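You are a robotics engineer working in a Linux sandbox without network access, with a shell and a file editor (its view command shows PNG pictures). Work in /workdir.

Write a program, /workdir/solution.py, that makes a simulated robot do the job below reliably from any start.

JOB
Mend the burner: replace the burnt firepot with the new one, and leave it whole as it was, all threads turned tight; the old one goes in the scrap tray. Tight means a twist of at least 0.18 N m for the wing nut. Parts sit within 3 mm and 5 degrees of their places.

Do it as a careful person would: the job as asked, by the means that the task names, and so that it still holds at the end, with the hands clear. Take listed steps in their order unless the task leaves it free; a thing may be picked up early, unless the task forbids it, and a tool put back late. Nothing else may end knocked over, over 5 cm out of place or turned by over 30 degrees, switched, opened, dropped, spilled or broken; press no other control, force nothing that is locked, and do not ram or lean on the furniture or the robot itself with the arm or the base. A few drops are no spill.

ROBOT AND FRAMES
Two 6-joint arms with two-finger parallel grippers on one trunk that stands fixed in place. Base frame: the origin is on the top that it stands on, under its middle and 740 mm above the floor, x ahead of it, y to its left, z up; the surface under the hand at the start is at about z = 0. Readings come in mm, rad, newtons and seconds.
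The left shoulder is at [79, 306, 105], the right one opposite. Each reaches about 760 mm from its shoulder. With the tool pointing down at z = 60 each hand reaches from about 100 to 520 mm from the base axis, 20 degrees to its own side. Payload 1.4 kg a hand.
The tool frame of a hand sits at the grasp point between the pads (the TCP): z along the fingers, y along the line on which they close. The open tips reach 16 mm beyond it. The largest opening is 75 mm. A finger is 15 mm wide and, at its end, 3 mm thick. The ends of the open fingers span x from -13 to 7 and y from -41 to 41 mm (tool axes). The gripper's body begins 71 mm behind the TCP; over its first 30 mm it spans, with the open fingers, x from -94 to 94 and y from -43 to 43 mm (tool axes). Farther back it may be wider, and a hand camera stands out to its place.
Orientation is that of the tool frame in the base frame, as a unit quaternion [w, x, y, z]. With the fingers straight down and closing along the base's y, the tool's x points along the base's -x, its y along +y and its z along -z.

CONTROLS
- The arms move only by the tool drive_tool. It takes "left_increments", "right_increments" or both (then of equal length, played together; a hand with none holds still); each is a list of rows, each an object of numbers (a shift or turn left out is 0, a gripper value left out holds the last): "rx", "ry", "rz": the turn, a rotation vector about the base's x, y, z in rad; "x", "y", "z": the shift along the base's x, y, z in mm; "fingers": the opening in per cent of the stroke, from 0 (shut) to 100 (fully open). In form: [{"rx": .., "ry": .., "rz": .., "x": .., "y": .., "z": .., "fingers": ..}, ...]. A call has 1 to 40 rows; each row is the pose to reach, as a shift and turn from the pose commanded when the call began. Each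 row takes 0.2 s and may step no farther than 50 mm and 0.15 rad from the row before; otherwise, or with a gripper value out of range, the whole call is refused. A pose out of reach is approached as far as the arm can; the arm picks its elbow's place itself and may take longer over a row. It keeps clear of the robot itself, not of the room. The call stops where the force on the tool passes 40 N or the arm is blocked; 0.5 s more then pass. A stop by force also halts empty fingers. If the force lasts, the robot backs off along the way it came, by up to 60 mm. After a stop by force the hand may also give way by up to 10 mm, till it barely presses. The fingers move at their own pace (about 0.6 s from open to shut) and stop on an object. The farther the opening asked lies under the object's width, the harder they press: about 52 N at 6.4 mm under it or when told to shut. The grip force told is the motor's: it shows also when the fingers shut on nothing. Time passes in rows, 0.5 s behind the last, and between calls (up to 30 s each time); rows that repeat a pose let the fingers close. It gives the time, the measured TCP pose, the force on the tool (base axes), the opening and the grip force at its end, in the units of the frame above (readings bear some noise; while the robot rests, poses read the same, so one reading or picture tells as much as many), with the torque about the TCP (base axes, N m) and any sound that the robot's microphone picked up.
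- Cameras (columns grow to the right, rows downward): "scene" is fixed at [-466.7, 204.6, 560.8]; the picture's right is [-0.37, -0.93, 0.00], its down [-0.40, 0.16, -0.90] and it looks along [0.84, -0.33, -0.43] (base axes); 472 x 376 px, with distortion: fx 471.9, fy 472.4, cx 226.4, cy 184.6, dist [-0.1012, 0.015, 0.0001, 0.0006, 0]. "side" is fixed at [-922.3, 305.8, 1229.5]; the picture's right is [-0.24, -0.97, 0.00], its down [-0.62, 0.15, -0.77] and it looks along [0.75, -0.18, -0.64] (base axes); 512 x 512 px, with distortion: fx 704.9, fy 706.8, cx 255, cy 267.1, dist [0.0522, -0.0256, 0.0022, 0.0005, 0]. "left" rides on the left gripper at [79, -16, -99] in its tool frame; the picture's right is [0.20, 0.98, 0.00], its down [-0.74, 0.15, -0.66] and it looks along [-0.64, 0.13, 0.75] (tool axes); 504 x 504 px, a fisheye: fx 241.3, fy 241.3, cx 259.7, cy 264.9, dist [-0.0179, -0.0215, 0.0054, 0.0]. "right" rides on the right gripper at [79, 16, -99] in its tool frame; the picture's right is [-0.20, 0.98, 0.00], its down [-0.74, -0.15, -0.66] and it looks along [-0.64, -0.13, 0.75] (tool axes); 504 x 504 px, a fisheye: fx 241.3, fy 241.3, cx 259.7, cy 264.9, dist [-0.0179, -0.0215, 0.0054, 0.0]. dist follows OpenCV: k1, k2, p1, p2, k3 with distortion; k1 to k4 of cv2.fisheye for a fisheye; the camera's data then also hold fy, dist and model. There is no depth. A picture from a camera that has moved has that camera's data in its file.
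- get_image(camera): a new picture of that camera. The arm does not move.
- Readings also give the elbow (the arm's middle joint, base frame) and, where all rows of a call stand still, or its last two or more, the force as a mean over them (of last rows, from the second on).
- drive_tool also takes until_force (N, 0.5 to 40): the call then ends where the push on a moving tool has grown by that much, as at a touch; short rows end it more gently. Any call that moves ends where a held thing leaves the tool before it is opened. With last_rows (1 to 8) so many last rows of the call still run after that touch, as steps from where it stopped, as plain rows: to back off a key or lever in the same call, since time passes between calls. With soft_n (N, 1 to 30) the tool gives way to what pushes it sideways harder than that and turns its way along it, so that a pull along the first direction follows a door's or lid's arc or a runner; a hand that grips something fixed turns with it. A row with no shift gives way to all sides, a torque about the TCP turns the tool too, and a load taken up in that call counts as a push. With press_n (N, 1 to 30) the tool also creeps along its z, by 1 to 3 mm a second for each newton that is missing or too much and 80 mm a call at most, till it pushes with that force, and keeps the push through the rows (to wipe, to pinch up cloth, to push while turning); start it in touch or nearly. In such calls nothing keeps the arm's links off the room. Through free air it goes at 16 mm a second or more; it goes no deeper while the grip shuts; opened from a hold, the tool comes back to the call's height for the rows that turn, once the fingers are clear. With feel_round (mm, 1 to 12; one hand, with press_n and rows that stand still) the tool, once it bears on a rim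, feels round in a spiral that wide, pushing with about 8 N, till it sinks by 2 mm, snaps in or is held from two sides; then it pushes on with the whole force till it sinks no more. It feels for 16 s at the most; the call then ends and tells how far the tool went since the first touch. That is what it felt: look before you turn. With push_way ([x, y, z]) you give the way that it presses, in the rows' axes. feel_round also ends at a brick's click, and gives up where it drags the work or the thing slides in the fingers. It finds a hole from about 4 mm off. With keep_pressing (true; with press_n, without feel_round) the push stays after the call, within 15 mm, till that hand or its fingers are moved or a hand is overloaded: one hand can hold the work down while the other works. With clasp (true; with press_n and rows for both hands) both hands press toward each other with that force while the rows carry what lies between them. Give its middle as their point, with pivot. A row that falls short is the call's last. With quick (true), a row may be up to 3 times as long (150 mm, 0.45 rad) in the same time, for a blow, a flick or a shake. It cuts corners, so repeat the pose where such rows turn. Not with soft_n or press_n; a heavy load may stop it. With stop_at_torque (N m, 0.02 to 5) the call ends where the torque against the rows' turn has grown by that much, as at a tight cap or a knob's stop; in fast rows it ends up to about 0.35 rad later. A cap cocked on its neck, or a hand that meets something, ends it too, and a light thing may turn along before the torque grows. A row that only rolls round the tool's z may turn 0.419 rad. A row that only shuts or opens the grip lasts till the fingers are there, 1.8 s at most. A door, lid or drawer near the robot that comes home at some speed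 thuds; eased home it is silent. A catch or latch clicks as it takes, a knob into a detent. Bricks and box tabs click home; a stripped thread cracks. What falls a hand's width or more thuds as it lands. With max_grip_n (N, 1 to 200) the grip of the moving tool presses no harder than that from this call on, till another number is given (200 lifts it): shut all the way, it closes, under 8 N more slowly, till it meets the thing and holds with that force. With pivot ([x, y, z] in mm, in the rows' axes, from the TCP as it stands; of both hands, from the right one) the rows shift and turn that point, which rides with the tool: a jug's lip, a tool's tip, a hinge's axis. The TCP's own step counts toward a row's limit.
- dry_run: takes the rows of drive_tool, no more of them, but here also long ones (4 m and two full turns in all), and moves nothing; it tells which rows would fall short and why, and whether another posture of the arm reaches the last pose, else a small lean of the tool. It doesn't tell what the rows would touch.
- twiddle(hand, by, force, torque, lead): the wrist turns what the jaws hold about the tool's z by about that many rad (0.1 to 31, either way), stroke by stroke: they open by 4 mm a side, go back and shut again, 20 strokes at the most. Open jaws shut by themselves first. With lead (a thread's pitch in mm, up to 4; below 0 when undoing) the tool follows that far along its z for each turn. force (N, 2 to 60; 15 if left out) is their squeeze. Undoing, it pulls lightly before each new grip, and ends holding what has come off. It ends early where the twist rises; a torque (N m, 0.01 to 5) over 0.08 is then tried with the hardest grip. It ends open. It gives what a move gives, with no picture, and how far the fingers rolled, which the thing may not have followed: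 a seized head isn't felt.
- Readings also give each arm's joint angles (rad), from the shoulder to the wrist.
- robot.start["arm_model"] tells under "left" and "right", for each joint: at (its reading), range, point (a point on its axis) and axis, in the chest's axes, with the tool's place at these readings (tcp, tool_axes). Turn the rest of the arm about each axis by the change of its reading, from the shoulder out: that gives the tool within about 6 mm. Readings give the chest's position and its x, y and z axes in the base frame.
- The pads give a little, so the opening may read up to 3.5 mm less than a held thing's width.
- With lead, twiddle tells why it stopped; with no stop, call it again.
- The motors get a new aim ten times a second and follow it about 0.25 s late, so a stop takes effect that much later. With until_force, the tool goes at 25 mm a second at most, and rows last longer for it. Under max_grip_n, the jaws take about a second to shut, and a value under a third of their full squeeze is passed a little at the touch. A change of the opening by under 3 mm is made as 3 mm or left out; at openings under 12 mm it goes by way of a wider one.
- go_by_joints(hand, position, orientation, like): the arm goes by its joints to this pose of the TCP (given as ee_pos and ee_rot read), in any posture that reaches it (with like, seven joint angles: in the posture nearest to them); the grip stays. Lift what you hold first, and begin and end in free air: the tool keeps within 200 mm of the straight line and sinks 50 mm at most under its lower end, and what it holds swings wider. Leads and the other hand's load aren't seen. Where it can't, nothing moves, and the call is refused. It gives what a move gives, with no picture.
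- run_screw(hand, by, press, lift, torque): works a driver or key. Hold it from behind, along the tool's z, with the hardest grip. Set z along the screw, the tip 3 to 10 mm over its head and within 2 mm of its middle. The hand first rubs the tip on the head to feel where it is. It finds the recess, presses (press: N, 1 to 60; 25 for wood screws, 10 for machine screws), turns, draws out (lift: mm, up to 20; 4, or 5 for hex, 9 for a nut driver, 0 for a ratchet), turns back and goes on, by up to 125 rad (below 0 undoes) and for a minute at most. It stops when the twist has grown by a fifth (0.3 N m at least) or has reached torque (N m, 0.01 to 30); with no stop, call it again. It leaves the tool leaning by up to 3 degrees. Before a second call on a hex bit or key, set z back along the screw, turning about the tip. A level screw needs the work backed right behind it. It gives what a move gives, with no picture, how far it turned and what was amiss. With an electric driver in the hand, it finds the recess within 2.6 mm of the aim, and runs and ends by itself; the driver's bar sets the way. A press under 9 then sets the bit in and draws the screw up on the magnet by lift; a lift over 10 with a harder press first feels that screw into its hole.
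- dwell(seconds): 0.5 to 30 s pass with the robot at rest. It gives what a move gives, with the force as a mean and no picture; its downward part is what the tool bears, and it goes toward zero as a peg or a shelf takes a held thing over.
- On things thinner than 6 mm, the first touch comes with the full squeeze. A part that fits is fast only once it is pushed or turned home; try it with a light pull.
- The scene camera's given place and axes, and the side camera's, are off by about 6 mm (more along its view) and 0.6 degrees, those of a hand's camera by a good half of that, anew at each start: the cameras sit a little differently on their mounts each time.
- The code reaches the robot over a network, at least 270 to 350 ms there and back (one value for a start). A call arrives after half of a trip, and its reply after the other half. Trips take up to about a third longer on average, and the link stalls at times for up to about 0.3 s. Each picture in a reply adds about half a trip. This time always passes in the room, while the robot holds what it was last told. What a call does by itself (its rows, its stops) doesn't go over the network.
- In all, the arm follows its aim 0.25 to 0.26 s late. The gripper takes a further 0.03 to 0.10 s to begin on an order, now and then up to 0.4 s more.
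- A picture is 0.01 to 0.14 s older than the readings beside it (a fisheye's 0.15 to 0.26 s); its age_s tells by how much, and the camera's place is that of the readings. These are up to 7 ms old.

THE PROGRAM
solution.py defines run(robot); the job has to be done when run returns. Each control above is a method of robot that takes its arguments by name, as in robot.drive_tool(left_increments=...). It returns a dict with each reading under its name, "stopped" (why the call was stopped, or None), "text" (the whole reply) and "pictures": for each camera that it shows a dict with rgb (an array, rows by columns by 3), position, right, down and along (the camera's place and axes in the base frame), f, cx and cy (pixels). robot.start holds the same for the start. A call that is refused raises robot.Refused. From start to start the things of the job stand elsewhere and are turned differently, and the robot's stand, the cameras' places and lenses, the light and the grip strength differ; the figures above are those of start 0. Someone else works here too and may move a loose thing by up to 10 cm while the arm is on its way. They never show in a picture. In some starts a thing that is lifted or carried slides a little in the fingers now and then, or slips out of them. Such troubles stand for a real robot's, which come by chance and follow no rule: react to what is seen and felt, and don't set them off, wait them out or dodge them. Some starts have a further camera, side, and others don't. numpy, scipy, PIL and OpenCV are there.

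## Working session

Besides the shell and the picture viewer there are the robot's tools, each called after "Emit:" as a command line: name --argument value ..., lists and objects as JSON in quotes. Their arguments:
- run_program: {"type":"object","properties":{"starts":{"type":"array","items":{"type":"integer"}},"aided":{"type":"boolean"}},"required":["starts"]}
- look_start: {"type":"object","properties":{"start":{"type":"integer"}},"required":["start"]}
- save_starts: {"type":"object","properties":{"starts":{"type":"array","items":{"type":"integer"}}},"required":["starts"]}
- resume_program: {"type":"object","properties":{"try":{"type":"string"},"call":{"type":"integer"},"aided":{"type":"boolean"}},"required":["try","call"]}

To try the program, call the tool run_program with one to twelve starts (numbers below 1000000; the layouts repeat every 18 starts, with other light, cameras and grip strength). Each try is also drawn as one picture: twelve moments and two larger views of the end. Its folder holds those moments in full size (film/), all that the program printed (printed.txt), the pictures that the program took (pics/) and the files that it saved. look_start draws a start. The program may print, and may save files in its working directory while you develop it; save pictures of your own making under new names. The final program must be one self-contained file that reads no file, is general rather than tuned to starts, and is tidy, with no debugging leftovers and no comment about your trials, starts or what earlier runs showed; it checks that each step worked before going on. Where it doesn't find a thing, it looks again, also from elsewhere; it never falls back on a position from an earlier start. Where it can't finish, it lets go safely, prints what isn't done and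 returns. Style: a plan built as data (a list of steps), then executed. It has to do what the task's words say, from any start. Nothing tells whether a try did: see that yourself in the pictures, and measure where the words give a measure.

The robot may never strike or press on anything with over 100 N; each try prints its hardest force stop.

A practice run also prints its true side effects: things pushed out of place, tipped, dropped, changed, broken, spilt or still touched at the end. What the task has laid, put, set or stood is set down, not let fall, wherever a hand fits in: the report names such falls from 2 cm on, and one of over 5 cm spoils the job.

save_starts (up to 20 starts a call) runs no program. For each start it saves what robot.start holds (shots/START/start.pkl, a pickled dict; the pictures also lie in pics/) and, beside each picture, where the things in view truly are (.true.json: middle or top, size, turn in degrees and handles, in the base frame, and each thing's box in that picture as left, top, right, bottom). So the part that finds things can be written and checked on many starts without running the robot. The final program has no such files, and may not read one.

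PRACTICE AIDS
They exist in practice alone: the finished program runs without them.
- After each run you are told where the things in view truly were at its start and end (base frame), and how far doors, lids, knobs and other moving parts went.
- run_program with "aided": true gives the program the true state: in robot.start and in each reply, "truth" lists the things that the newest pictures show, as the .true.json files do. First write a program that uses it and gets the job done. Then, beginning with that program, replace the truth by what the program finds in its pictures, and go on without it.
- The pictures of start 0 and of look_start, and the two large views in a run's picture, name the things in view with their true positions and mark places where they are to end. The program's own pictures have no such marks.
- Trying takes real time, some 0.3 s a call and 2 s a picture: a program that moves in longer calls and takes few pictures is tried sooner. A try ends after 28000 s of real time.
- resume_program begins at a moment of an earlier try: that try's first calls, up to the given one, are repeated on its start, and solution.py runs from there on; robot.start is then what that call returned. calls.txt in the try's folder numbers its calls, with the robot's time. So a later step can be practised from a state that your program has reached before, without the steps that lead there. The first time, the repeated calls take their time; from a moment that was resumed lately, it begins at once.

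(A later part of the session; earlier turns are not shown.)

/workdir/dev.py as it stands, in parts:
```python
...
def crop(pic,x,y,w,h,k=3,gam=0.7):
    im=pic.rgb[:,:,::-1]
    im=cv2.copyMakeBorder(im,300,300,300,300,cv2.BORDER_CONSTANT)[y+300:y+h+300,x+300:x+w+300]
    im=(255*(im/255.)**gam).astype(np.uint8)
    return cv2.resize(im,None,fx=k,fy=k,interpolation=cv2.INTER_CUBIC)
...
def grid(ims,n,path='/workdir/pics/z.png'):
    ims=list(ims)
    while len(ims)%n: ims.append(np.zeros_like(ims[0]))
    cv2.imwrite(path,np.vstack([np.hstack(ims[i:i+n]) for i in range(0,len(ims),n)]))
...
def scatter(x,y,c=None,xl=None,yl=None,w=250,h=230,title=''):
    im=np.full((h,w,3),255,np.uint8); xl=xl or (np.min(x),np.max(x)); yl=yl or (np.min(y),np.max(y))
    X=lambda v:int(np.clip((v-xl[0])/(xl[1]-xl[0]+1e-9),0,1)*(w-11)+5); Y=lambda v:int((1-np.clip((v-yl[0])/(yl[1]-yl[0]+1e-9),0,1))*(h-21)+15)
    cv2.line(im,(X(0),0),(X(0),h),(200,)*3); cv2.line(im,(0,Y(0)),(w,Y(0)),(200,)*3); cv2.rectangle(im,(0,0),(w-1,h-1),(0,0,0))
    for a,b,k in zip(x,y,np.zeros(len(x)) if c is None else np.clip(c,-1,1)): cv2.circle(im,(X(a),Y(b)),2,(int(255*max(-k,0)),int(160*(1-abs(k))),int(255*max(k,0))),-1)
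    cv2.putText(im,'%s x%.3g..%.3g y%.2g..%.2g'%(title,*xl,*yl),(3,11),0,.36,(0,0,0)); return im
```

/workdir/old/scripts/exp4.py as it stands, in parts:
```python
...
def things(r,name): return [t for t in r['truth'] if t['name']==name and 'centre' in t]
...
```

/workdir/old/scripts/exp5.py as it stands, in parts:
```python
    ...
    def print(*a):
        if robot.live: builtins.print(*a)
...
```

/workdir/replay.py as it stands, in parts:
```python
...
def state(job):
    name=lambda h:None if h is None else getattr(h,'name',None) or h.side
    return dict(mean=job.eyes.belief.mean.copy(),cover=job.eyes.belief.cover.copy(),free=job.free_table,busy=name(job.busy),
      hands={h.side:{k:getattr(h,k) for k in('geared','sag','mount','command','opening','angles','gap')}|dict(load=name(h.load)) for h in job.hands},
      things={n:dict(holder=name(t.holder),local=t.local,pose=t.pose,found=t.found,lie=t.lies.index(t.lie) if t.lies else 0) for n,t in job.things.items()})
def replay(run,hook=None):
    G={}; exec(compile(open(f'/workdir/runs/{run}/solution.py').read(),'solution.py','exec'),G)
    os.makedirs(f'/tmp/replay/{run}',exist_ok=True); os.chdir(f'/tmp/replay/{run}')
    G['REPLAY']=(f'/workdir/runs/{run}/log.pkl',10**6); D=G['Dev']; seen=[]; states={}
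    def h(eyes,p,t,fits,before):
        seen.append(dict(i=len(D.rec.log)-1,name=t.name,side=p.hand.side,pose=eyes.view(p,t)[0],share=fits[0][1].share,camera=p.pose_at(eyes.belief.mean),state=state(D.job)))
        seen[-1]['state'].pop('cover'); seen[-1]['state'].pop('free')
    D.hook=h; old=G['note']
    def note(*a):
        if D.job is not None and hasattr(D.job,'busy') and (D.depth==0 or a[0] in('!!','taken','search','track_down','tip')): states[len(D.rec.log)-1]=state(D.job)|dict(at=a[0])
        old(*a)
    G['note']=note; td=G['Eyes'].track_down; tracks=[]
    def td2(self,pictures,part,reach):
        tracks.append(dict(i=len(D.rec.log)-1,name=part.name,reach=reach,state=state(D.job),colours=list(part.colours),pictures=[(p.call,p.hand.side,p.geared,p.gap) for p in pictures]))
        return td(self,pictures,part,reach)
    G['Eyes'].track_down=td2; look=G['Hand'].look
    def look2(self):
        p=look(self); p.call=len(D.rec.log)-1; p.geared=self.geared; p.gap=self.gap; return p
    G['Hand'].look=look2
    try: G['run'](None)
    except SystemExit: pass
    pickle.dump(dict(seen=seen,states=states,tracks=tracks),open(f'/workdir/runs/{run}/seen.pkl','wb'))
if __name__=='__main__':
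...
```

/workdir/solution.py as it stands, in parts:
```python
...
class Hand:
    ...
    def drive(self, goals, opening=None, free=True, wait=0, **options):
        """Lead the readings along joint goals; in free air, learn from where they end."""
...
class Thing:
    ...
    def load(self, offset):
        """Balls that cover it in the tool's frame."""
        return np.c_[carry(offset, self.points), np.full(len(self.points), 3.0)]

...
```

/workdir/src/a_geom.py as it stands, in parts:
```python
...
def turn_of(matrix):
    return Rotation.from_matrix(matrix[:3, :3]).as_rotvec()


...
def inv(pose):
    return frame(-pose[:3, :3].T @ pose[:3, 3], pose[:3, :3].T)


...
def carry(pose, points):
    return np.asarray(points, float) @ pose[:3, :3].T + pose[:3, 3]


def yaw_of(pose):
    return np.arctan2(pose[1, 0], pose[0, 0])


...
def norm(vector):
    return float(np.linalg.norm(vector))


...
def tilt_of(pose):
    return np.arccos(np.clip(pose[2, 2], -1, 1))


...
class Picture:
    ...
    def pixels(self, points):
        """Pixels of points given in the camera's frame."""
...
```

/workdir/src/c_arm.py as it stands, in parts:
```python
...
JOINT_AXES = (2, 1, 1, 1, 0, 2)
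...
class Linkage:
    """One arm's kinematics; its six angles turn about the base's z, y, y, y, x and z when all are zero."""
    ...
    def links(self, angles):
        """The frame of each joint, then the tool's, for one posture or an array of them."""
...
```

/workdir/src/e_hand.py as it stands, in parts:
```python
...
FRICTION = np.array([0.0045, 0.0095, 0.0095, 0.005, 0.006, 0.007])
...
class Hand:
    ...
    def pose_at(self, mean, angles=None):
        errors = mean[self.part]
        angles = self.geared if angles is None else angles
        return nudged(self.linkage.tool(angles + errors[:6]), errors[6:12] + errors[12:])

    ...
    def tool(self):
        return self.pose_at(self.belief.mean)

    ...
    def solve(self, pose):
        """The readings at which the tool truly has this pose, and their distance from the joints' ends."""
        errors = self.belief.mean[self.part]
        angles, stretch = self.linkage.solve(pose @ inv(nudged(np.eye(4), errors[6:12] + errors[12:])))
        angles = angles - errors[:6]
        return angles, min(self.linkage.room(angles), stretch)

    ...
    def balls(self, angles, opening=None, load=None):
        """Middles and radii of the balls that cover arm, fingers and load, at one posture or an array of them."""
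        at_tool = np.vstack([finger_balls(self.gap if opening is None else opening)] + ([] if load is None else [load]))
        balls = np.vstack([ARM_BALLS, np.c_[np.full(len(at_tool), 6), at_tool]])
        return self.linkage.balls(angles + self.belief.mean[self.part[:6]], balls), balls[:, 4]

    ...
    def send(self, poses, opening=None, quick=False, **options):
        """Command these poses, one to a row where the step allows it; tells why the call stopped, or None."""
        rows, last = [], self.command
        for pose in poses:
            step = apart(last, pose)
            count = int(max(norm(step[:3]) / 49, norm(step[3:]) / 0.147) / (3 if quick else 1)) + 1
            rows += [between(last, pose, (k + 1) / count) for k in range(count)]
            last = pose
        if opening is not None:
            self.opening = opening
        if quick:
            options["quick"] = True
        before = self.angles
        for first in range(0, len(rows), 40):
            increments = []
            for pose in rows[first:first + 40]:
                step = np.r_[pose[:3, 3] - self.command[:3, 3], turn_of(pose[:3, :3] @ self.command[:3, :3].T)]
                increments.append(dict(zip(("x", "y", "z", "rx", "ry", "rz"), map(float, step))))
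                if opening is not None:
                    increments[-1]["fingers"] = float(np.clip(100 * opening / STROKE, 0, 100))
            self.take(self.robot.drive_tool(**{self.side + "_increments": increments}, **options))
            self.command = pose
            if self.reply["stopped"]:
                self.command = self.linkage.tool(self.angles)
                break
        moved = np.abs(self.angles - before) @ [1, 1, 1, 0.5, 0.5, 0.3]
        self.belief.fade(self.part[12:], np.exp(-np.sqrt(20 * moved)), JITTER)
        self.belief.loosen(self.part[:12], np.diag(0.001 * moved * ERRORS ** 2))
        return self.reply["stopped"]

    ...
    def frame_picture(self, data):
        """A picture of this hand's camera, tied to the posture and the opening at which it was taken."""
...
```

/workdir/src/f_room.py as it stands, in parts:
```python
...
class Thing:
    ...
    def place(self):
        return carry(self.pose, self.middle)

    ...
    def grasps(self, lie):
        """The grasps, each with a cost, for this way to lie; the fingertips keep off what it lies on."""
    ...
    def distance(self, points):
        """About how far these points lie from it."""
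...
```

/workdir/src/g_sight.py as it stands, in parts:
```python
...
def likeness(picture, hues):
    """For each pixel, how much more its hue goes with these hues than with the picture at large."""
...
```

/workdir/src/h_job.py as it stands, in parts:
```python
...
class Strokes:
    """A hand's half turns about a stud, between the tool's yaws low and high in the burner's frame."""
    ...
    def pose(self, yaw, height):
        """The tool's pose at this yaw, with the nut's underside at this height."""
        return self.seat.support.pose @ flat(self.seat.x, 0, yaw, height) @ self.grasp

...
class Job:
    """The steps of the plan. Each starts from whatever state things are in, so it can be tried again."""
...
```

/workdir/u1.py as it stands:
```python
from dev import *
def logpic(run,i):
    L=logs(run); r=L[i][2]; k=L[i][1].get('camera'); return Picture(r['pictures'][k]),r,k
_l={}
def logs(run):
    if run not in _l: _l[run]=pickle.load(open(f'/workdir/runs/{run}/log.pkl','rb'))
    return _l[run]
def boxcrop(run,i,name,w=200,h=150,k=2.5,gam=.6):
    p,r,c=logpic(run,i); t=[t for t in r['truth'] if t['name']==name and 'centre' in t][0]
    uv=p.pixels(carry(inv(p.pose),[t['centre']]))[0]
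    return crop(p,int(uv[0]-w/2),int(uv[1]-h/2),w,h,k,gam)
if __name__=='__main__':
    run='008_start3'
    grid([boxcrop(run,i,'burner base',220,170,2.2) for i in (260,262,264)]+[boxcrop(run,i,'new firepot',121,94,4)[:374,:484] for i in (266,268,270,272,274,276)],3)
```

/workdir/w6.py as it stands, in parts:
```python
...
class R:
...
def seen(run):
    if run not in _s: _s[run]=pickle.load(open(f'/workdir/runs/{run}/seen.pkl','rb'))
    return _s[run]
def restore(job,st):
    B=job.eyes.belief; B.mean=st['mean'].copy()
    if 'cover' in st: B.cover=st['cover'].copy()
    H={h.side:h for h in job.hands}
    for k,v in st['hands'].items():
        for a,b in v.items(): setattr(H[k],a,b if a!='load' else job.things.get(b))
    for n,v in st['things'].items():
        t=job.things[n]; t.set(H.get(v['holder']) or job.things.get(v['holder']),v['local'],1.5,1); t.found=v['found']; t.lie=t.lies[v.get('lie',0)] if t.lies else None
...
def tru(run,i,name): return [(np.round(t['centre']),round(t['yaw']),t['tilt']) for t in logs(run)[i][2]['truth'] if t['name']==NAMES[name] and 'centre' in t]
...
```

View /workdir/pics/z.png

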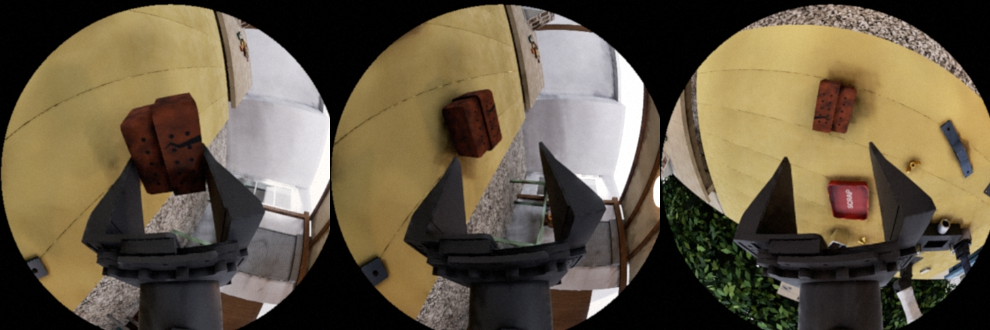

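```bash
cd /workdir && export OMP_NUM_THREADS=1 OPENBLAS_NUM_THREADS=1; pkill -f replay.py; python3 - <<'E'
s=open('/workdir/replay.py').read()
a="    G={}; exec(compile(open(f'/workdir/runs/{run}/solution.py').read(),'solution.py','exec'),G)\n"
b="    os.makedirs(f'/tmp/replay/{run}',exist_ok=True); os.chdir(f'/tmp/replay/{run}')\n"
s=s.replace(a+b,b+a)
s=s.replace("    try: G['run'](None)\n","""    drive=G['Hand'].drive; moves=[]
    def drive2(self,goals,opening=None,free=True,*a,**k):
        aims,exp=self.aims(goals); q0=self.angles; sag=self.sag.copy(); r=drive(self,goals,opening,free,*a,**k)
        moves.append(dict(i=len(D.rec.log)-1,side=self.side,free=free,stopped=r,load=self.load and self.load.name,aim=aims[-1],before=aims[-2] if len(aims)>1 else q0,q0=q0,q=self.angles,exp=exp,sag=sag,local=self.load and self.load.local)); return r
    G['Hand'].drive=drive2
    import io,contextlib
    try:
        with contextlib.redirect_stdout(io.StringIO()) as o: G['run'](None)
        if 'CRASH' in o.getvalue(): print('CRASH')
""").replace("tracks=tracks)","tracks=tracks,moves=moves)")
open('/workdir/replay.py','w').write(s)
E
(timeout 570 python3 replay.py 013_start19 013_start26 013_start28 012_start0 013_start22 013_start25  > /tmp/r1.txt 2>&1 &  timeout 570 python3 replay.py 013_start30 013_start31 013_start32 013_start33 013_start34 > /tmp/r2.txt 2>&1; wait); cat /tmp/r1.txt /tmp/r2.txt | tail -20
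```

```text
013_start19 done
013_start26 done
013_start28 done
Traceback (most recent call last):
  File "/workdir/replay.py", line 39, in <module>
    for r in sys.argv[1:]: replay(r); print(r,'done',flush=True)
                           ~~~~~~^^^
  File "/workdir/replay.py", line 19, in replay
    G['note']=note; td=G['Eyes'].track_down; tracks=[]
                       ^^^^^^^^^^^^^^^^^^^^
AttributeError: type object 'Eyes' has no attribute 'track_down'
013_start30 done
013_start31 done
013_start32 done
013_start33 done
```

```bash
cd /workdir && export OMP_NUM_THREADS=1 OPENBLAS_NUM_THREADS=1; sed -i "s/td=G\['Eyes'\].track_down;/td=getattr(G['Eyes'],'track_down',None);/; s/lie=t.lies.index(t.lie) if t.lies else 0/lie=t.lies.index(t.lie) if getattr(t,'lies',0) else 0/" replay.py
(timeout 570 python3 replay.py 012_start0 012_start3 012_start5 013_start22   > /tmp/r1.txt 2>&1 &  timeout 570 python3 replay.py 013_start25 013_start34 012_start11 > /tmp/r2.txt 2>&1; wait); cat /tmp/r1.txt /tmp/r2.txt | tail; cat > /tmp/sag.py <<'E'
import sys; sys.path.insert(0,'/workdir')
from w6 import *
rows=collections=None
D=[]
for run in ('012_start0','012_start3','012_start5','012_start11','013_start26','013_start28','013_start31','013_start33'):
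    S=seen(run); st=logs(run)[0][2]; LK={h:Linkage(st,h) for h in('left','right')}
    for m in S.get('moves',[]):
        if not m['free'] or m['stopped']: continue
        L=LK[m['side']]; way=np.sign(m['q']-m['q0'])*(abs(m['q']-m['q0'])>.01)*(np.sign(m['aim']-m['before'])==np.sign(m['q']-m['q0']))
        pt=lambda q:carry(L.tool(q),[0,0,20.])[2]
        J=np.array([(pt(m['q']+1e-4*e)-pt(m['q']))/1e-4 for e in np.eye(6)])/1000
        D.append((run,(m['load'] or 'none').split()[-1],way,m['q']-m['aim'],J,m['side']))
for j in (1,2,3,4):
    for load in('none','nut','bar','pot'):
        d=[x for x in D if x[1]==load and x[2][j]!=0]
        A=np.array([[-x[2][j],-x[4][j],1] for x in d]); y=np.array([x[3][j] for x in d])
        if len(d)<6: continue
        A=A[:,:2]; c=np.linalg.lstsq(A,y,rcond=None)[0]
        print(j,load,len(d),'fric %.4f  perJ %.4f'%tuple(c),'res %.4f'%np.std(y-A@c),'J %.2f'%np.mean(abs(A[:,1])))
E
python3 /tmp/sag.py
```

```text
012_start0 done
012_start3 done
012_start5 done
013_start22 done
013_start25 done
013_start34 done
012_start11 done
1 none 411 fric 0.0082  perJ 0.0058 res 0.0101 J 0.33
1 nut 40 fric 0.0103  perJ 0.0044 res 0.0054 J 0.28
1 bar 21 fric 0.0106  perJ 0.0315 res 0.0052 J 0.30
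1 pot 35 fric 0.0194  perJ 0.0441 res 0.0119 J 0.43
2 none 570 fric 0.0060  perJ 0.0039 res 0.0165 J 0.27
2 nut 69 fric 0.0113  perJ 0.0114 res 0.0090 J 0.24
2 bar 36 fric 0.0132  perJ 0.0467 res 0.0066 J 0.24
2 pot 63 fric 0.0159  perJ 0.0407 res 0.0176 J 0.29
3 none 493 fric 0.0073  perJ 0.0215 res 0.0154 J 0.05
3 nut 76 fric 0.0071  perJ 0.0394 res 0.0078 J 0.01
3 bar 35 fric 0.0060  perJ 0.2478 res 0.0048 J 0.02
3 pot 68 fric 0.0151  perJ 0.2403 res 0.0211 J 0.07
4 none 184 fric 0.0038  perJ -0.1747 res 0.0107 J 0.03
4 nut 15 fric 0.0065  perJ -0.0385 res 0.0037 J 0.04
4 bar 7 fric 0.0076  perJ -0.0109 res 0.0118 J 0.03
4 pot 10 fric 0.0037  perJ 0.2373 res 0.0030 J 0.08
```

```bash
cd /workdir && export OMP_NUM_THREADS=1 OPENBLAS_NUM_THREADS=1; cat >> /tmp/sag.py <<'E'
print()
for j in (1,2,3,4):
    for load in('none','bar','pot'):
        d=[x for x in D if x[1]==load and x[2][j]!=0]
        A=np.array([[-x[2][j],-x[4][j]] for x in d]); y=np.array([x[3][j] for x in d])
        if len(d)<6: continue
        c=least_squares(lambda c:A@c-y,[.01,0],loss='cauchy',f_scale=.002).x
        print(j,load,len(d),'fric %.4f  perJ %.4f'%tuple(c),'mad %.4f'%np.median(abs(y-A@c)),'out',np.mean(abs(y-A@c)>.02).round(2))
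np.set_printoptions(precision=0)
for m in seen('013_start26')['moves']:
    if 357<=m['i']<=377: print(m['i'],m['load'],'q',np.degrees(m['q']),'q-aim',(m['q']-m['aim'])*1000,'sag',m['sag']*1000)
E
python3 /tmp/sag.py | tail -31
```

```text
4 bar 7 fric 0.0076  perJ -0.0109 res 0.0118 J 0.03
4 pot 10 fric 0.0037  perJ 0.2373 res 0.0030 J 0.08

1 none 411 fric 0.0090  perJ 0.0004 mad 0.0047 out 0.07
1 bar 21 fric 0.0111  perJ 0.0288 mad 0.0031 out 0.0
1 pot 35 fric 0.0214  perJ 0.0444 mad 0.0073 out 0.14
2 none 570 fric 0.0086  perJ 0.0118 mad 0.0050 out 0.11
2 bar 36 fric 0.0146  perJ 0.0424 mad 0.0046 out 0.03
2 pot 63 fric 0.0076  perJ 0.0330 mad 0.0052 out 0.19
3 none 493 fric 0.0055  perJ -0.0048 mad 0.0037 out 0.12
3 bar 35 fric 0.0065  perJ 0.2674 mad 0.0031 out 0.0
3 pot 68 fric 0.0072  perJ 0.2841 mad 0.0054 out 0.15
4 none 184 fric 0.0058  perJ -0.0277 mad 0.0038 out 0.15
4 bar 7 fric 0.0159  perJ -0.0676 mad 0.0055 out 0.29
4 pot 10 fric 0.0027  perJ 0.2404 mad 0.0008 out 0.0
357 old pot q [ 46.  35. -22. -23.   2. -95.] q-aim [-14. -22.  77. -33.  14.  12.] sag [-16. -28.  52. -34.  17.  12.]
359 old pot q [ 46.  35. -26. -18.   1. -95.] q-aim [-15. -34.  92. -43.  11.  12.] sag [-16. -28.  52. -34.  17.  12.]
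360 old pot q [  -2.    5.   49. -114.    6.  -90.] q-aim [-23.  14.   5.  61.  27.  17.] sag [-16. -27.  67. -36.  15.  12.]
362 old pot q [  -2.   11.   53. -126.    6.  -91.] q-aim [-35.  13.  -3.  58.  38.  22.] sag [-20. -12.  52. -21.  24.  14.]
363 old pot q [  -1.   11.   54. -127.    6.  -91.] q-aim [-34.  42.  -1.  52.  40.  17.] sag [-28.   3.  37.  -6.  29.  14.]
364 old pot q [  -1.   10.   55. -128.    6.  -91.] q-aim [-36.  45.   2.  53.  42.  15.] sag [-28.  18.  22.   9.  31.  14.]
365 old pot q [  -1.    9.   55. -129.    6.  -91.] q-aim [-32.  44.   4.  59.  37.  14.] sag [-29.  31.  17.  24.  33.  14.]
366 old pot q [  -2.   11.   56. -133.    6.  -91.] q-aim [-26.  19.   5.  52.  32.  14.] sag [-29.  32.  16.  39.  33.  14.]
367 old pot q [  -1.   12.   56. -134.    6.  -91.] q-aim [-34.  16.   8.  56.  42.  14.] sag [-29.  32.  16.  39.  33.  14.]
368 old pot q [  -1.   13.   56. -135.    6.  -91.] q-aim [-29.  12.   5.  52.  42.  14.] sag [-29.  32.  16.  39.  33.  14.]
369 old pot q [  -1.   14.   56. -137.    6.  -91.] q-aim [-19.  14.   2.  37.  40.  14.] sag [-29.  32.  16.  39.  33.  14.]
370 old pot q [  -1.   14.   56. -137.    6.  -91.] q-aim [-23.  27.  13.  39.  34.  12.] sag [-29.  32.  16.  39.  33.  14.]
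372 None q [  -2.   -0.   64. -138.    7.  -91.] q-aim [-28.  23.  -8. -32.  42.   1.] sag [-29.  32.  16.  39.  33.  14.]
374 None q [  -3.   -8.   67. -137.    8.  -91.] q-aim [-26.  27. -19. -25.  41.   1.] sag [-29.  19.   6.  24.  42.  12.]
375 None q [ 13.  34. -44.  -6.  -3.  99.] q-aim [  2.  -6. -11.   0. -24.  -9.] sag [-29.  18.  -4.   9.  44.  11.]
377 None q [  7.  38. -51. -14.   1.   2.] q-aim [-10.  33. -65.  54.  14.  19.] sag [-14.   9.  -3.   8.  29.  -1.]
```

```bash
cd /workdir && export OMP_NUM_THREADS=1 OPENBLAS_NUM_THREADS=1; cat > /tmp/d2.py <<'E'
import sys; sys.path.insert(0,'/workdir')
from w6 import *
ims=[]
for run,side in (('013_start26','right'),('013_start28','right'),('013_start30','right'),('012_start0','left'),('012_start5','right')):
    S=seen(run); L=Linkage(logs(run)[0][2],side); M=[m for m in S['moves'] if m['side']==side and m['free']]
    i=np.array([m['i'] for m in M]); c=np.array([1 if m['load'] and 'nut' not in m['load'] else -1 for m in M])
    d=np.array([np.r_[L.tool(m['q'])[:3,3]-L.tool(m['aim'])[:3,3],np.degrees(turn_of(L.tool(m['q'])[:3,:3]@L.tool(m['aim'])[:3,:3].T))] for m in M])
    ims+=[scatter(i,d[:,k],c,None,(-30,30) if k<3 else (-5,5),w=230,h=150,title=run[9:]+'xyzXYZ'[k]) for k in range(6)]
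    print(run,[(j,r['stopped'][:60]) for j,(n,k,r) in enumerate(logs(run)) if r.get('stopped') and side+'_increments' in k][:6])
grid(ims,6)
import re,collections
C=collections.Counter()
for run in ('013_start26','013_start28','013_start30','012_start0'):
    for j,(n,k,r) in enumerate(logs(run)):
        if n=='drive_tool':
            for l in r['text'].split('\n'):
                if not re.match(r'^(t|left_|right_|chest)',l): C[re.sub(r'[-\d.]+','#',l)[:210]]+=1
for k,v in C.most_common(12): print(v,k)
E
python3 /tmp/d2.py
```

```text
013_start26 [(223, 'stopped in row 22 (right hand): the held thing left the tool'), (244, 'stopped in row 25 (right hand): the held thing left the tool')]
013_start28 []
013_start30 []
012_start0 [(348, 'stopped in row 4 (left hand): the torque grew by the amount '), (437, 'stopped in row 5 (left hand): the torque grew by the amount ')]
012_start5 [(98, 'stopped in row 5 (right hand): the held thing left the tool;'), (371, 'stopped in row 4 (right hand): the torque grew by the amount'), (463, 'stopped in row 5 (right hand): the torque grew by the amount')]
630 right joints allow a turn about the tool's z of: [#, #]
557 left joints allow a turn about the tool's z of: [#, #]
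2 stopped in row # (right hand): the held thing left the tool; the commanded pose is now the measured one
2 stopped in row # (left hand): the torque grew by the amount asked; the commanded pose is now the measured one
```

View /workdir/pics/z.png

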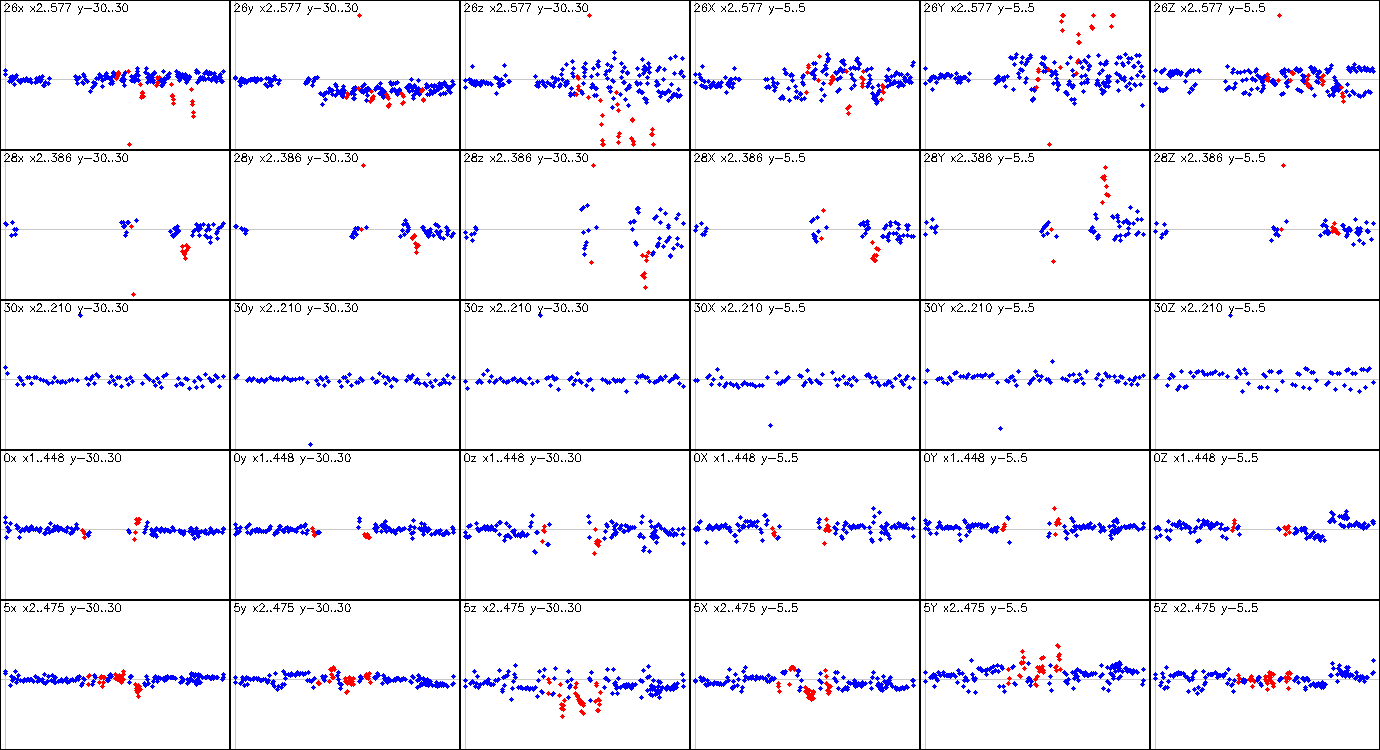

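```bash
cd /workdir && export OMP_NUM_THREADS=1 OPENBLAS_NUM_THREADS=1; cat > /tmp/kf.py <<'E'
import sys; sys.path.insert(0,'/workdir')
from w6 import *
from scipy.optimize import minimize
runs=['012_start0','012_start3','012_start5','012_start11']+['013_start%d'%s for s in(19,22,25,26,28,30,31,32,33,34)]
def jac(L,q):
    K=L.links(q); ax=K[np.arange(6),:3,JOINT_AXES]; return np.vstack([np.cross(ax,K[6,:3,3]-K[:6,:3,3]).T,ax.T]),ax,K
SEQ=[]
for run in runs:
    S=seen(run); st=logs(run)[0][2]
    for side in('left','right'):
        L=Linkage(st,side); seq=[]
        for m in S['moves']:
            if m['side']!=side: continue
            J,ax,K=jac(L,m['q']); ld=(m['load'] or 'nut').split()[-1]
            com=carry(K[6]@m['local'],[0,0,{'pot':28,'bar':6,'nut':8}[ld]]) if m['load'] else K[6,:3,3]
            Jz=np.cross(ax,com-K[:6,:3,3])[:,2]/1000
            lead=m['aim']+m['sag']-m['exp']; way=np.sign(lead)*(abs(m['exp']-m['q0'])>.001)*(abs(lead)>.2*FRICTION)
            y=m['q']-(m['exp']+way*FRICTION-m['sag'])
            seq.append((m['free'] and not m['stopped'],bool(m['stopped']) and m['stopped']!='test drop',ld,way,y,np.linalg.inv(J),Jz,abs(m['q']-m['q0'])@[1,1,1,.5,.5,.3],m['q']-m['exp'],J,abs(m['q']-m['q0'])>.0006))
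        SEQ.append((run+side[0],seq))
    _=logs.__globals__['_l'].clear()
pickle.dump(SEQ,open('/tmp/seq.pkl','wb'))
E
python3 /tmp/kf.py; cat > /tmp/kf2.py <<'E'
import pickle,numpy as np
from scipy.optimize import minimize
np.set_printoptions(precision=2,suppress=True,linewidth=170)
SEQ=pickle.load(open('/tmp/seq.pkl','rb'))
P0=dict(f0=.005,f1=.0095,f2=.0095,f3=.005,f4=.006,f5=.007,fs=.3,fall=.4,ff=.1,s=.003,rate=1.,c1=.04,c2=.04,c3=.25,bar=.7,ws=.3,n=.002,d0=1.,ds=4.,da=.003,fl=.3)
def go(P,show=False):
    F=np.array([P['f%d'%i] for i in range(6)]); C=np.array([0,P['c1'],P['c2'],P['c3'],P['c3'],P['c3']]); nll=0; E=[]
    for name,seq in SEQ:
        x=np.r_[F,np.zeros(12),1.]; S=np.zeros((19,19)); S[:6,:6]=np.diag((P['fs']*F)**2)+np.outer(F,F)*P['fall']**2
        S[6:12,6:12]=np.eye(6)*P['s']**2; D=np.diag([1]*3+[P['da']**2]*3); S[12:18,12:18]=D*P['d0']**2; S[18,18]=P['ws']**2; e2=[]
        for free,stop,ld,way,y,Ji,Jz,mv,old,J,moved in seq:
            k=np.exp(-P['rate']*mv); x[6:12]*=k; S[6:12]*=k; S[:,6:12]*=k; S[6:12,6:12]+=np.eye(6)*P['s']**2*(1-k*k)
            S[:6,:6]+=np.diag((P['ff']*F)**2*mv)
            if stop: S[12:18,12:18]+=D*P['ds']**2
            if not free: continue
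            w={'nut':0,'bar':P['bar'],'pot':1}[ld]; u=way!=0
            H=np.c_[-np.diag(way*(1+P['fl']*w*abs(Jz)/.3)),np.eye(6),Ji,-w*C*Jz]; e=(y-H@x); H=H[u]
            if not u.any(): continue
            V=H@S@H.T+np.eye(u.sum())*P['n']**2; m=e[u]@np.linalg.solve(V,e[u]); nll+=.5*np.linalg.slogdet(V)[1]+(5+u.sum())/2*np.log(1+m/5)
            if m>20: V+=np.eye(u.sum())*P['n']**2*(m/20-1)
            G=S@H.T@np.linalg.inv(V); x=x+G@e[u]; S=S-G@H@S
            e2.append((np.linalg.norm(J[:3]@(e*u)),np.linalg.norm(J[:3]@(old*u)),w>0))
        E+=e2
        if show and len(e2)>25: e2=np.array(e2); print(name[4:],len(e2),'new',np.percentile(e2[:,0],[50,90]),'old',np.percentile(e2[:,1],[50,90]),'f',(x[:6]*1e3).round(),'w',x[18].round(2))
    if show:
        E=np.array(E)
        for l in(0,1): print('load',l,np.percentile(E[E[:,2]==l,:2],[50,90,99],axis=0).T.ravel())
    return nll
if __name__=='__main__':
    P=dict(P0); best=go(P)
    for it,st in enumerate((1.6,1.35,1.2,1.1)):
        for k in P:
            for f in(st,1/st):
                while True:
                    Q=dict(P); Q[k]*=f; v=go(Q)
                    if v<best-1: P,best=Q,v
                    else: break
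    print({k:float('%.2g'%v) for k,v in P.items()},best); go(P,True)
E
timeout 500 python3 /tmp/kf2.py
```

```text
{'f0': 0.0031, 'f1': 0.0065, 'f2': 0.0054, 'f3': 0.0037, 'f4': 0.0037, 'f5': 0.0053, 'fs': 0.087, 'fall': 0.4, 'ff': 0.056, 's': 0.0041, 'rate': 3.7, 'c1': 0.04, 'c2': 0.054, 'c3': 0.25, 'bar': 0.7, 'ws': 0.073, 'n': 0.0015, 'd0': 0.24, 'ds': 1.6, 'da': 0.003, 'fl': 0.14} -39615.02499213108
start0l 134 new [1.46 2.47] old [1.53 3.29] f [ 4. 12.  9.  5.  6.  7.] w 1.03
start0r 32 new [2.27 4.74] old [3.17 6.34] f [ 4. 12. 12.  6.  6.  5.] w 0.9
start3l 31 new [1.55 2.85] old [1.42 2.93] f [ 5. 12.  8.  5.  6.  9.] w 1.0
start3r 135 new [1.51 2.7 ] old [1.55 3.46] f [ 5. 11.  8.  7.  5.  7.] w 0.97
start5r 177 new [1.46 2.57] old [1.46 3.52] f [ 6. 12.  8.  4.  7.  6.] w 1.0
start11l 117 new [1.51 2.94] old [1.41 5.11] f [ 6. 12. 11.  5.  6.  6.] w 1.04
start11r 42 new [1.64 4.07] old [2.17 6.09] f [ 5. 11. 10.  5.  5.  6.] w 0.99
start19l 41 new [1.07 2.01] old [1.11 1.73] f [ 4. 10. 10.  5.  6.  8.] w 1.0
start22l 34 new [1.24 1.87] old [1.21 2.28] f [ 5.  7. 10.  6.  6.  8.] w 1.0
start22r 52 new [ 32.24 131.56] old [14.89 62.96] f [ 6.  8. 15.  9.  7. 10.] w 1.0
start25l 56 new [1.77 3.18] old [1.84 3.26] f [ 5. 13.  6.  5.  5.  7.] w 1.0
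start26l 30 new [1.08 2.65] old [1.58 4.01] f [ 4. 11.  9.  6.  5.  9.] w 1.0
start26r 210 new [2.6  7.42] old [ 3.83 12.93] f [ 1. 10.  1. 14. -3.  9.] w 0.88
start28l 102 new [1.34 3.29] old [1.4  6.08] f [ 5. 12.  9.  6.  7.  5.] w 1.01
start28r 62 new [2.59 4.99] old [3.05 9.05] f [ 4. 11.  9.  8.  6.  6.] w 0.84
start30r 73 new [1.55 3.05] old [1.84 3.3 ] f [5. 6. 9. 6. 6. 8.] w 1.0
start31l 87 new [1.41 2.61] old [1.65 3.17] f [5. 9. 7. 4. 7. 6.] w 1.0
start32l 48 new [1.55 6.63] old [1.73 6.14] f [9. 7. 6. 6. 1. 0.] w 1.0
start33l 44 new [1.41 2.74] old [1.43 3.53] f [4. 8. 8. 6. 6. 6.] w 1.01
start33r 57 new [1.45 2.91] old [2.24 4.55] f [ 5. 11.  6.  6.  5.  7.] w 1.0
start34l 31 new [1.56 2.62] old [1.94 2.88] f [ 5. 13.  9.  6.  6.  8.] w 1.0
start34r 100 new [1.39 8.41] old [1.38 6.64] f [ 6. 16. 13.  8.  7.  8.] w 1.0
load 0 [ 1.6   3.88 39.98  1.68  5.23 29.87]
load 1 [ 1.85  4.56  9.07  2.99 11.91 19.96]
```

```bash
cd /workdir && export OMP_NUM_THREADS=1 OPENBLAS_NUM_THREADS=1; python3 - <<'E'
from w6 import *
import re
np.set_printoptions(precision=0)
run='013_start22'; Lg=logs(run); L=Linkage(Lg[0][2],'right'); n=0
for m in seen(run)['moves']:
    if m['side']=='right' and 70<m['i']<175:
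        A,Q=L.tool(m['aim']),L.tool(m['q']); d=Q[:3,3]-A[:3,3]
        txt=[l[:150] for l in Lg[m['i']][2]['text'].split('\n') if not re.match(r'^(t:|left|right_|chest|right joints)',l)]
        n+=1
        if n<24: print(m['i'],A[:3,3],'d',d,'q',np.degrees(m['q']),'dq',np.degrees(m['q']-m['aim']),txt)
print(np.degrees(L.low),np.degrees(L.high))
E
```

```text
94 [ 57. -51.  90.] d [ 4. -0.  2.] q [ 63. -17.  46. -43.  27. -72.] dq [-1. -0. -0.  0. -0.  0.] []
96 [ 59. -50.  91.] d [ 1. -0.  0.] q [ 63. -17.  46. -43.  27. -72.] dq [-0.  0. -0.  0. -0.  0.] []
98 [ 58. -65. 139.] d [-0. -1. -5.] q [ 62. -23.  39. -31.  27. -71.] dq [ 0.  0.  1. -0. -0. -0.] []
100 [ 52. -99. 210.] d [-0.  1.  3.] q [108. -23.  14.  -4.  -4.  76.] dq [ 0. -0. -0. -0. -0. -0.] []
102 [ 55. -95. 214.] d [ 1. -3. -2.] q [ 94. -14.   6.  -5.  -1.   8.] dq [ 0. -0.  0.  1. -0.  1.] []
104 [  56. -102.  214.] d [1. 1. 1.] q [ 76. -25.  15.  -5.   3. -79.] dq [ 0.  0. -1.  0. -0.  1.] []
106 [  51. -129.   99.] d [1. 1. 3.] q [ 80. -23.  37. -16.  -2. -78.] dq [-0. -0. -1.  0.  0. -0.] []
108 [  51. -128.  102.] d [-0. -0.  1.] q [ 80. -23.  37. -16.  -2. -78.] dq [-0. -0. -0.  0.  0.  0.] []
110 [ 45. -63. 218.] d [ 2. -1. -2.] q [107. -17.  10.  -5.  -4.  98.] dq [-1. -0.  1. -0.  0. -0.] []
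112 [  52. -128.  216.] d [ 1. -0. -0.] q [ 95. -23.  11.  -5.  -1.   5.] dq [ 0.  0. -0.  0. -0.  1.] []
114 [ 48. -67. 179.] d [-0. -1.  3.] q [ 83. -11.  12.  -5.  -1. -82.] dq [ 0. -1. -0.  0. -0.  0.] []
116 [  52. -128.  105.] d [0. 1. 2.] q [ 80. -24.  37. -15.  -2. -86.] dq [ 1.  0. -1.  0. -1. -1.] []
118 [  52. -127.  106.] d [-0. -1. -0.] q [ 80. -25.  38. -15.  -2. -86.] dq [ 0. -0.  0.  0. -0. -0.] []
120 [  52. -121.  220.] d [ 0.  0. -3.] q [113. -32.  19.  -5.  -7.  77.] dq [-1. -0.  1. -1.  1. -0.] []
122 [  53. -123.  214.] d [ 0. -2. -2.] q [ 94. -21.  10.  -4.  -1.   2.] dq [ 0. -0.  1. -0. -0.  1.] []
124 [ 50. -64. 179.] d [-1. -1.  3.] q [ 82. -12.  12.  -5.  -1. -89.] dq [ 0. -1. -0.  0.  0.  1.] []
126 [  49. -123.  108.] d [-0. -0.  1.] q [110. -25.  38. -15.  -2.  92.] dq [-0.  0. -0.  0.  0. -1.] []
128 [  51. -128.  102.] d [-1.  0.  4.] q [ 80. -23.  37. -15.  -2. -79.] dq [ 0. -1. -1.  1. -0.  0.] []
131 [ 49. -77.  78.] d [-1.  3.  5.] q [ 95. -48.  63. -63.  -1.   6.] dq [ 0. -0. -1. -0. -0. -0.] []
133 [ 44. -81.  40.] d [ 4.  2. 22.] q [ 95. -47.  66. -66.  -0.   5.] dq [-0. -2. -4.  5. -0.  2.] ["right hand out of reach, approached as far as the arm can: row 2 (row 2: the arm would meet the robot's body; short by 19.0 mm and 0.035 rad)"]
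134 [ 43. -83.  34.] d [ 4.  4. 28.] q [ 95. -47.  67. -66.  -0.   5.] dq [-0. -3. -5.  6. -1.  3.] ["right hand out of reach, approached as far as the arm can: row 1 (row 1: the arm would meet the robot's body; short by 7.0 mm and 0.017 rad)"]
135 [ 43. -85.  28.] d [ 5.  6. 34.] q [ 95. -47.  67. -66.  -0.   5.] dq [-0. -3. -6.  6. -1.  4.] ["right hand out of reach, approached as far as the arm can: row 1 (row 1: the arm would meet the robot's body; short by 7.0 mm and 0.017 rad)"]
136 [ 42. -87.  21.] d [ 5.  8. 40.] q [ 95. -47.  67. -66.  -0.   5.] dq [-0. -4. -6.  7. -1.  5.] ["right hand out of reach, approached as far as the arm can: row 1 (row 1: the arm would meet the robot's body; short by 7.0 mm and 0.017 rad)"]
[-148.  -88.  -88. -178.  -88. -118.] [173. 118.  85.  -2.  88. 118.]
```

```bash
cd /workdir && export OMP_NUM_THREADS=1 OPENBLAS_NUM_THREADS=1; cat >> w6.py <<'E'
def track(run,k):
    T=seen(run)['tracks'][k]; L=logs(run); job=Job(R(L[0][2])); H={h.side:h for h in job.hands}; restore(job,T['state']); ps=[]
    for call,side,geared,gap in T['pictures']:
        h=H[side]; keep=h.geared,h.gap; h.geared,h.gap=geared,gap; ps.append(h.frame_picture(L[call][2]['pictures'][side])); h.geared,h.gap=keep; ps[-1].call=call
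    part=job.things[T['name']]; part.colours=list(T['colours']); job.free_table=T['state']['free']
    return job,ps,part,T
def truths(run,i,name,back=12):
    for j in range(i,max(i-back,0),-1):
        t=tru(run,j,name)
        if len(t)>=(2 if 'nut' in name else 1): return t
    return tru(run,i,name)
E
python3 - <<'E'
from w6 import *
ims=[]
for run,k in (('013_start30',0),('013_start32',1),('013_start22',1)):
    job,ps,part,T=track(run,k); print(run,T['i'],truths(run,T['i'],part.name),part.place.round())
    at={'013_start30':[272,-74,104],'013_start32':[107,60,8],'013_start22':[42,-66,8]}[run]
    for p in ps[:3]:
        uv=p.pixels(carry(inv(p.pose_at(job.eyes.belief.mean)),[at]))[0]; x,y=int(uv[0]-110),int(uv[1]-100)
        a=crop(p,x,y,220,200,1.0); lk=likeness(p,np.concatenate(part.colours)); q=type('P',(),{'rgb':np.dstack([lk*255]*3).astype(np.uint8)})
        ims+=[a,crop(q,x,y,220,200,1.0,1)]
grid(ims,6)
E
```

```text
013_start30 84 [(array([276., -77., 104.]), -50, 0), (array([ 303., -211.,   98.]), -79, 0)] [272. -74. 160.]
013_start32 91 [] [106.  70.  12.]
013_start22 91 [(array([ 45., -76.,   7.]), -170, 116), (array([223.,   5.,  98.]), -35, 0)] [ 33. -71.   3.]
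```

View /workdir/pics/z.png

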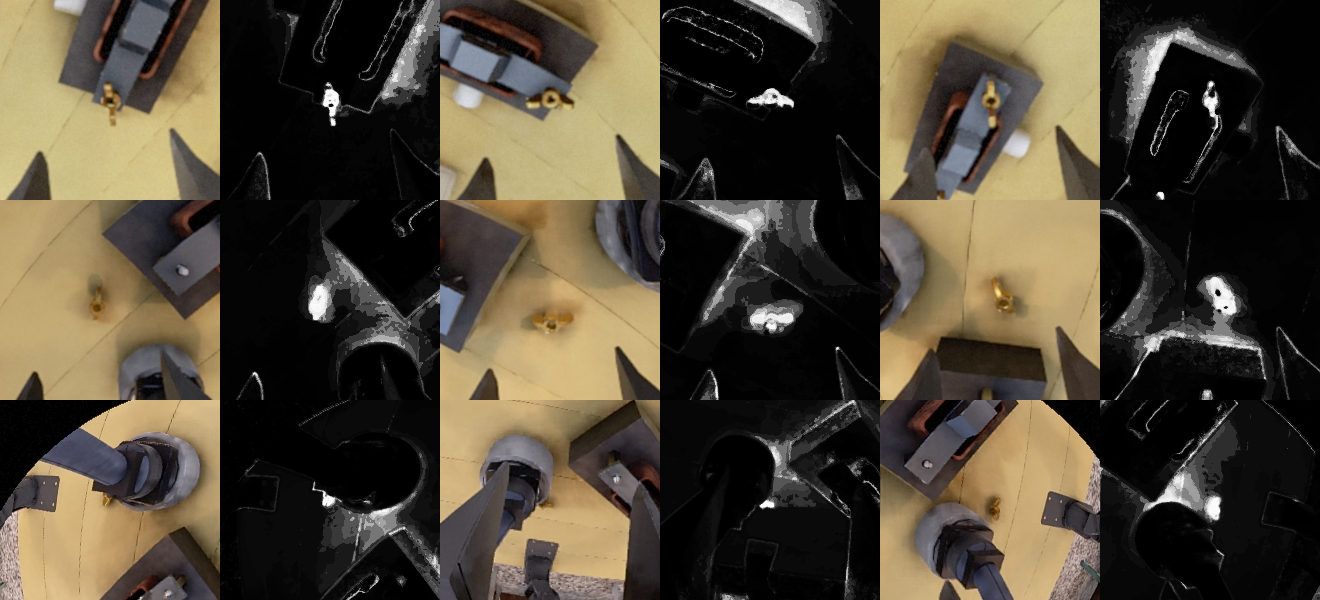

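```bash
cd /workdir && export OMP_NUM_THREADS=1 OPENBLAS_NUM_THREADS=1; python3 - <<'E'
from w6 import *
run='013_start19'; S=seen(run); job=Job(R(logs(run)[0][2])); restore(job,S['states'][119])
lf=job.things['leaflet']; print('leaflet',lf.found,lf.pose[:3,3].round(),np.degrees(yaw_of(lf.pose)).round(),'true 647 148 -83')
nut=job.things['second nut']; seat=job.seats['second stud']
for hand in job.hands:
  for c,g in list(nut.grasps(nut.lie))[:9:2]:
    outward = carry(seat.support.pose, [seat.x, 0, 0]) - hand.linkage.foot[:3, 3]
    low = np.arctan2(outward[1], outward[0]) - yaw_of(seat.support.pose) - np.pi / 2
    st=Strokes(hand,seat,g.pose,low); P=[st.pose(st.low+y,z) for y in np.linspace(0,np.pi,9) for z in(87,104)]
    sol=[hand.solve(p) for p in P]; m,r=hand.balls(np.array([s[0] for s in sol]),55)
    print(hand.side,round(np.degrees(np.pi-tilt_of(g.pose))),'room',round(min(s[1] for s in sol),3),'leaf',(lf.distance(m)-r).min().round())
E
awk '$1>=270 && $1<=352' runs/013_start28/notes.txt | grep -E "see (tray|old)|lower|!!|set_down" | sed -E 's/ +/ /g; s/d \[[^]]*\]//' | cut -c1-140
```

```text
leaflet True [648. 152.   0.] -83.0 true 647 148 -83
left 16 room -0.018 leaf 48.0
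left 8 room -0.001 leaf 48.0
left 0 room -0.314 leaf 49.0
left 8 room -0.409 leaf 35.0
left 16 room -0.64 leaf 17.0
right 16 room -1.275 leaf 51.0
right 8 room -1.336 leaf 53.0
right 0 room -1.644 leaf 51.0
right 8 room -1.931 leaf 53.0
right 16 room -2.195 leaf 58.0
271 615 see old pot OK ex0.55/115/c0 ex0.55/115/c0  loc [28.5 0.8 45.1 -0.7 41.5 -0.2] err [6 -19 4 -2] tilt0 
271 615 see tray OK ex0.65/115/c2  at [539.9 -47.5 1.8 10.9 0.5] err [6 -18 -7 -2] tilt0 
277 622 lower 1.5 F[-2 2 1] 
281 628 see tray NO ex0.33/124/c10 el0.15/66/c1/0.47  at [539.9 -47.5 1.5 10.9 0.4] err [6 -18 -7 -2] tilt0 
281 628 see old pot OK ex0.69/165/c6  loc [5.9 -5.9 7.7 -30.3 0.2] err [6 -20 3 -3] tilt0 
282 630 !! Trouble("the old pot doesn't stand well in the tray")
300 678 see old pot OK ex0.73/143/c1  at [546.2 -48.2 0.7 -18.9 0.2] err [6 -17 -3 -2] tilt0 
303 682 see old pot OK ex0.68/142/c0  at [546.3 -47.6 1.4 -19.0 0.3] err [6 -17 -3 -2] tilt0 
308 687 see old pot OK ex0.58/115/c1 el0.29/53/c2/0.43  at [546.1 -47.4 1.2 -19.1 0.4] err [6 -16 -3 -2] tilt0 
312 693 see old pot OK ex0.58/124/c0 ex0.58/124/c0  loc [28.9 0.3 42.4 -0.3 42.1 0.4] err [7 -15 -1 -2] tilt3 
313 695 set_down old pot tray
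315 699 see old pot OK ex0.55/118/c0 ex0.55/118/c0  loc [28.8 0.1 42.4 -0.0 42.0 0.4] err [8 -15 -1 -2] tilt4 
315 699 see tray OK ex0.49/80/c1 el0.49/80/c0/0.70  at [540.6 -45.5 0.1 10.4 0.3] err [7 -16 -9 -3] tilt0 
319 703 see old pot OK ex0.60/128/c0 ex0.60/128/c0  loc [28.9 -0.1 42.3 0.1 42.0 0.4] err [8 -15 -1 -3] tilt1 
319 703 see tray OK ex0.49/86/c2 el0.53/92/c1/0.69  at [541.0 -44.6 -1.3 10.5 0.3] err [7 -16 -10 -3] tilt0 
322 706 see old pot OK ex0.59/125/c0 ex0.59/125/c0  loc [28.9 -0.3 42.2 0.3 42.0 0.4] err [9 -18 -0 -3] tilt0 
322 706 see tray OK ex0.46/80/c1 el0.47/82/c0/0.70  at [541.0 -44.6 -1.0 10.4 0.4] err [7 -16 -10 -3] tilt0 
327 714 lower 0.5 F[2 2 2] 
331 719 see tray OK ex0.56/194/c13 el0.53/185/c1/0.49  at [537.4 -46.2 -4.9 11.0 0.3] err [3 -17 -14 -2] tilt0 
331 719 see old pot OK ex0.67/163/c1  loc [10.3 5.2 8.2 -0.0 0.3] err [11 -15 -1 -2] tilt0 
332 721 !! Trouble("the old pot doesn't stand well in the tray")
336 727 see tray OK ex0.61/250/c1 el0.61/249/c1/0.56  at [536.4 -47.0 -5.2 11.1 0.4] err [2 -18 -14 -2] tilt0 
338 730 see tray OK ex0.54/229/c1 el0.54/229/c0/0.62  at [535.3 -47.2 -4.4 11.2 0.4] err [1 -18 -13 -2] tilt0 
341 733 see tray OK ex0.55/236/c1 el0.54/228/c0/0.62  at [534.9 -47.3 -4.8 11.1 0.4] err [1 -18 -14 -2] tilt0 
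346 738 see tray NO ex0.41/176/c1 el0.29/121/c0/0.84  at [534.9 -47.3 -4.2 11.1 0.3] err [1 -18 -13 -2] tilt0 
351 747 see tray OK ex0.58/175/c1 el0.56/175/c1/0.61  at [535.5 -47.3 -3.9 11.1 0.1] err [2 -18 -13 -2] tilt0 
351 747 !! Trouble("the tray wasn't in sight")
```

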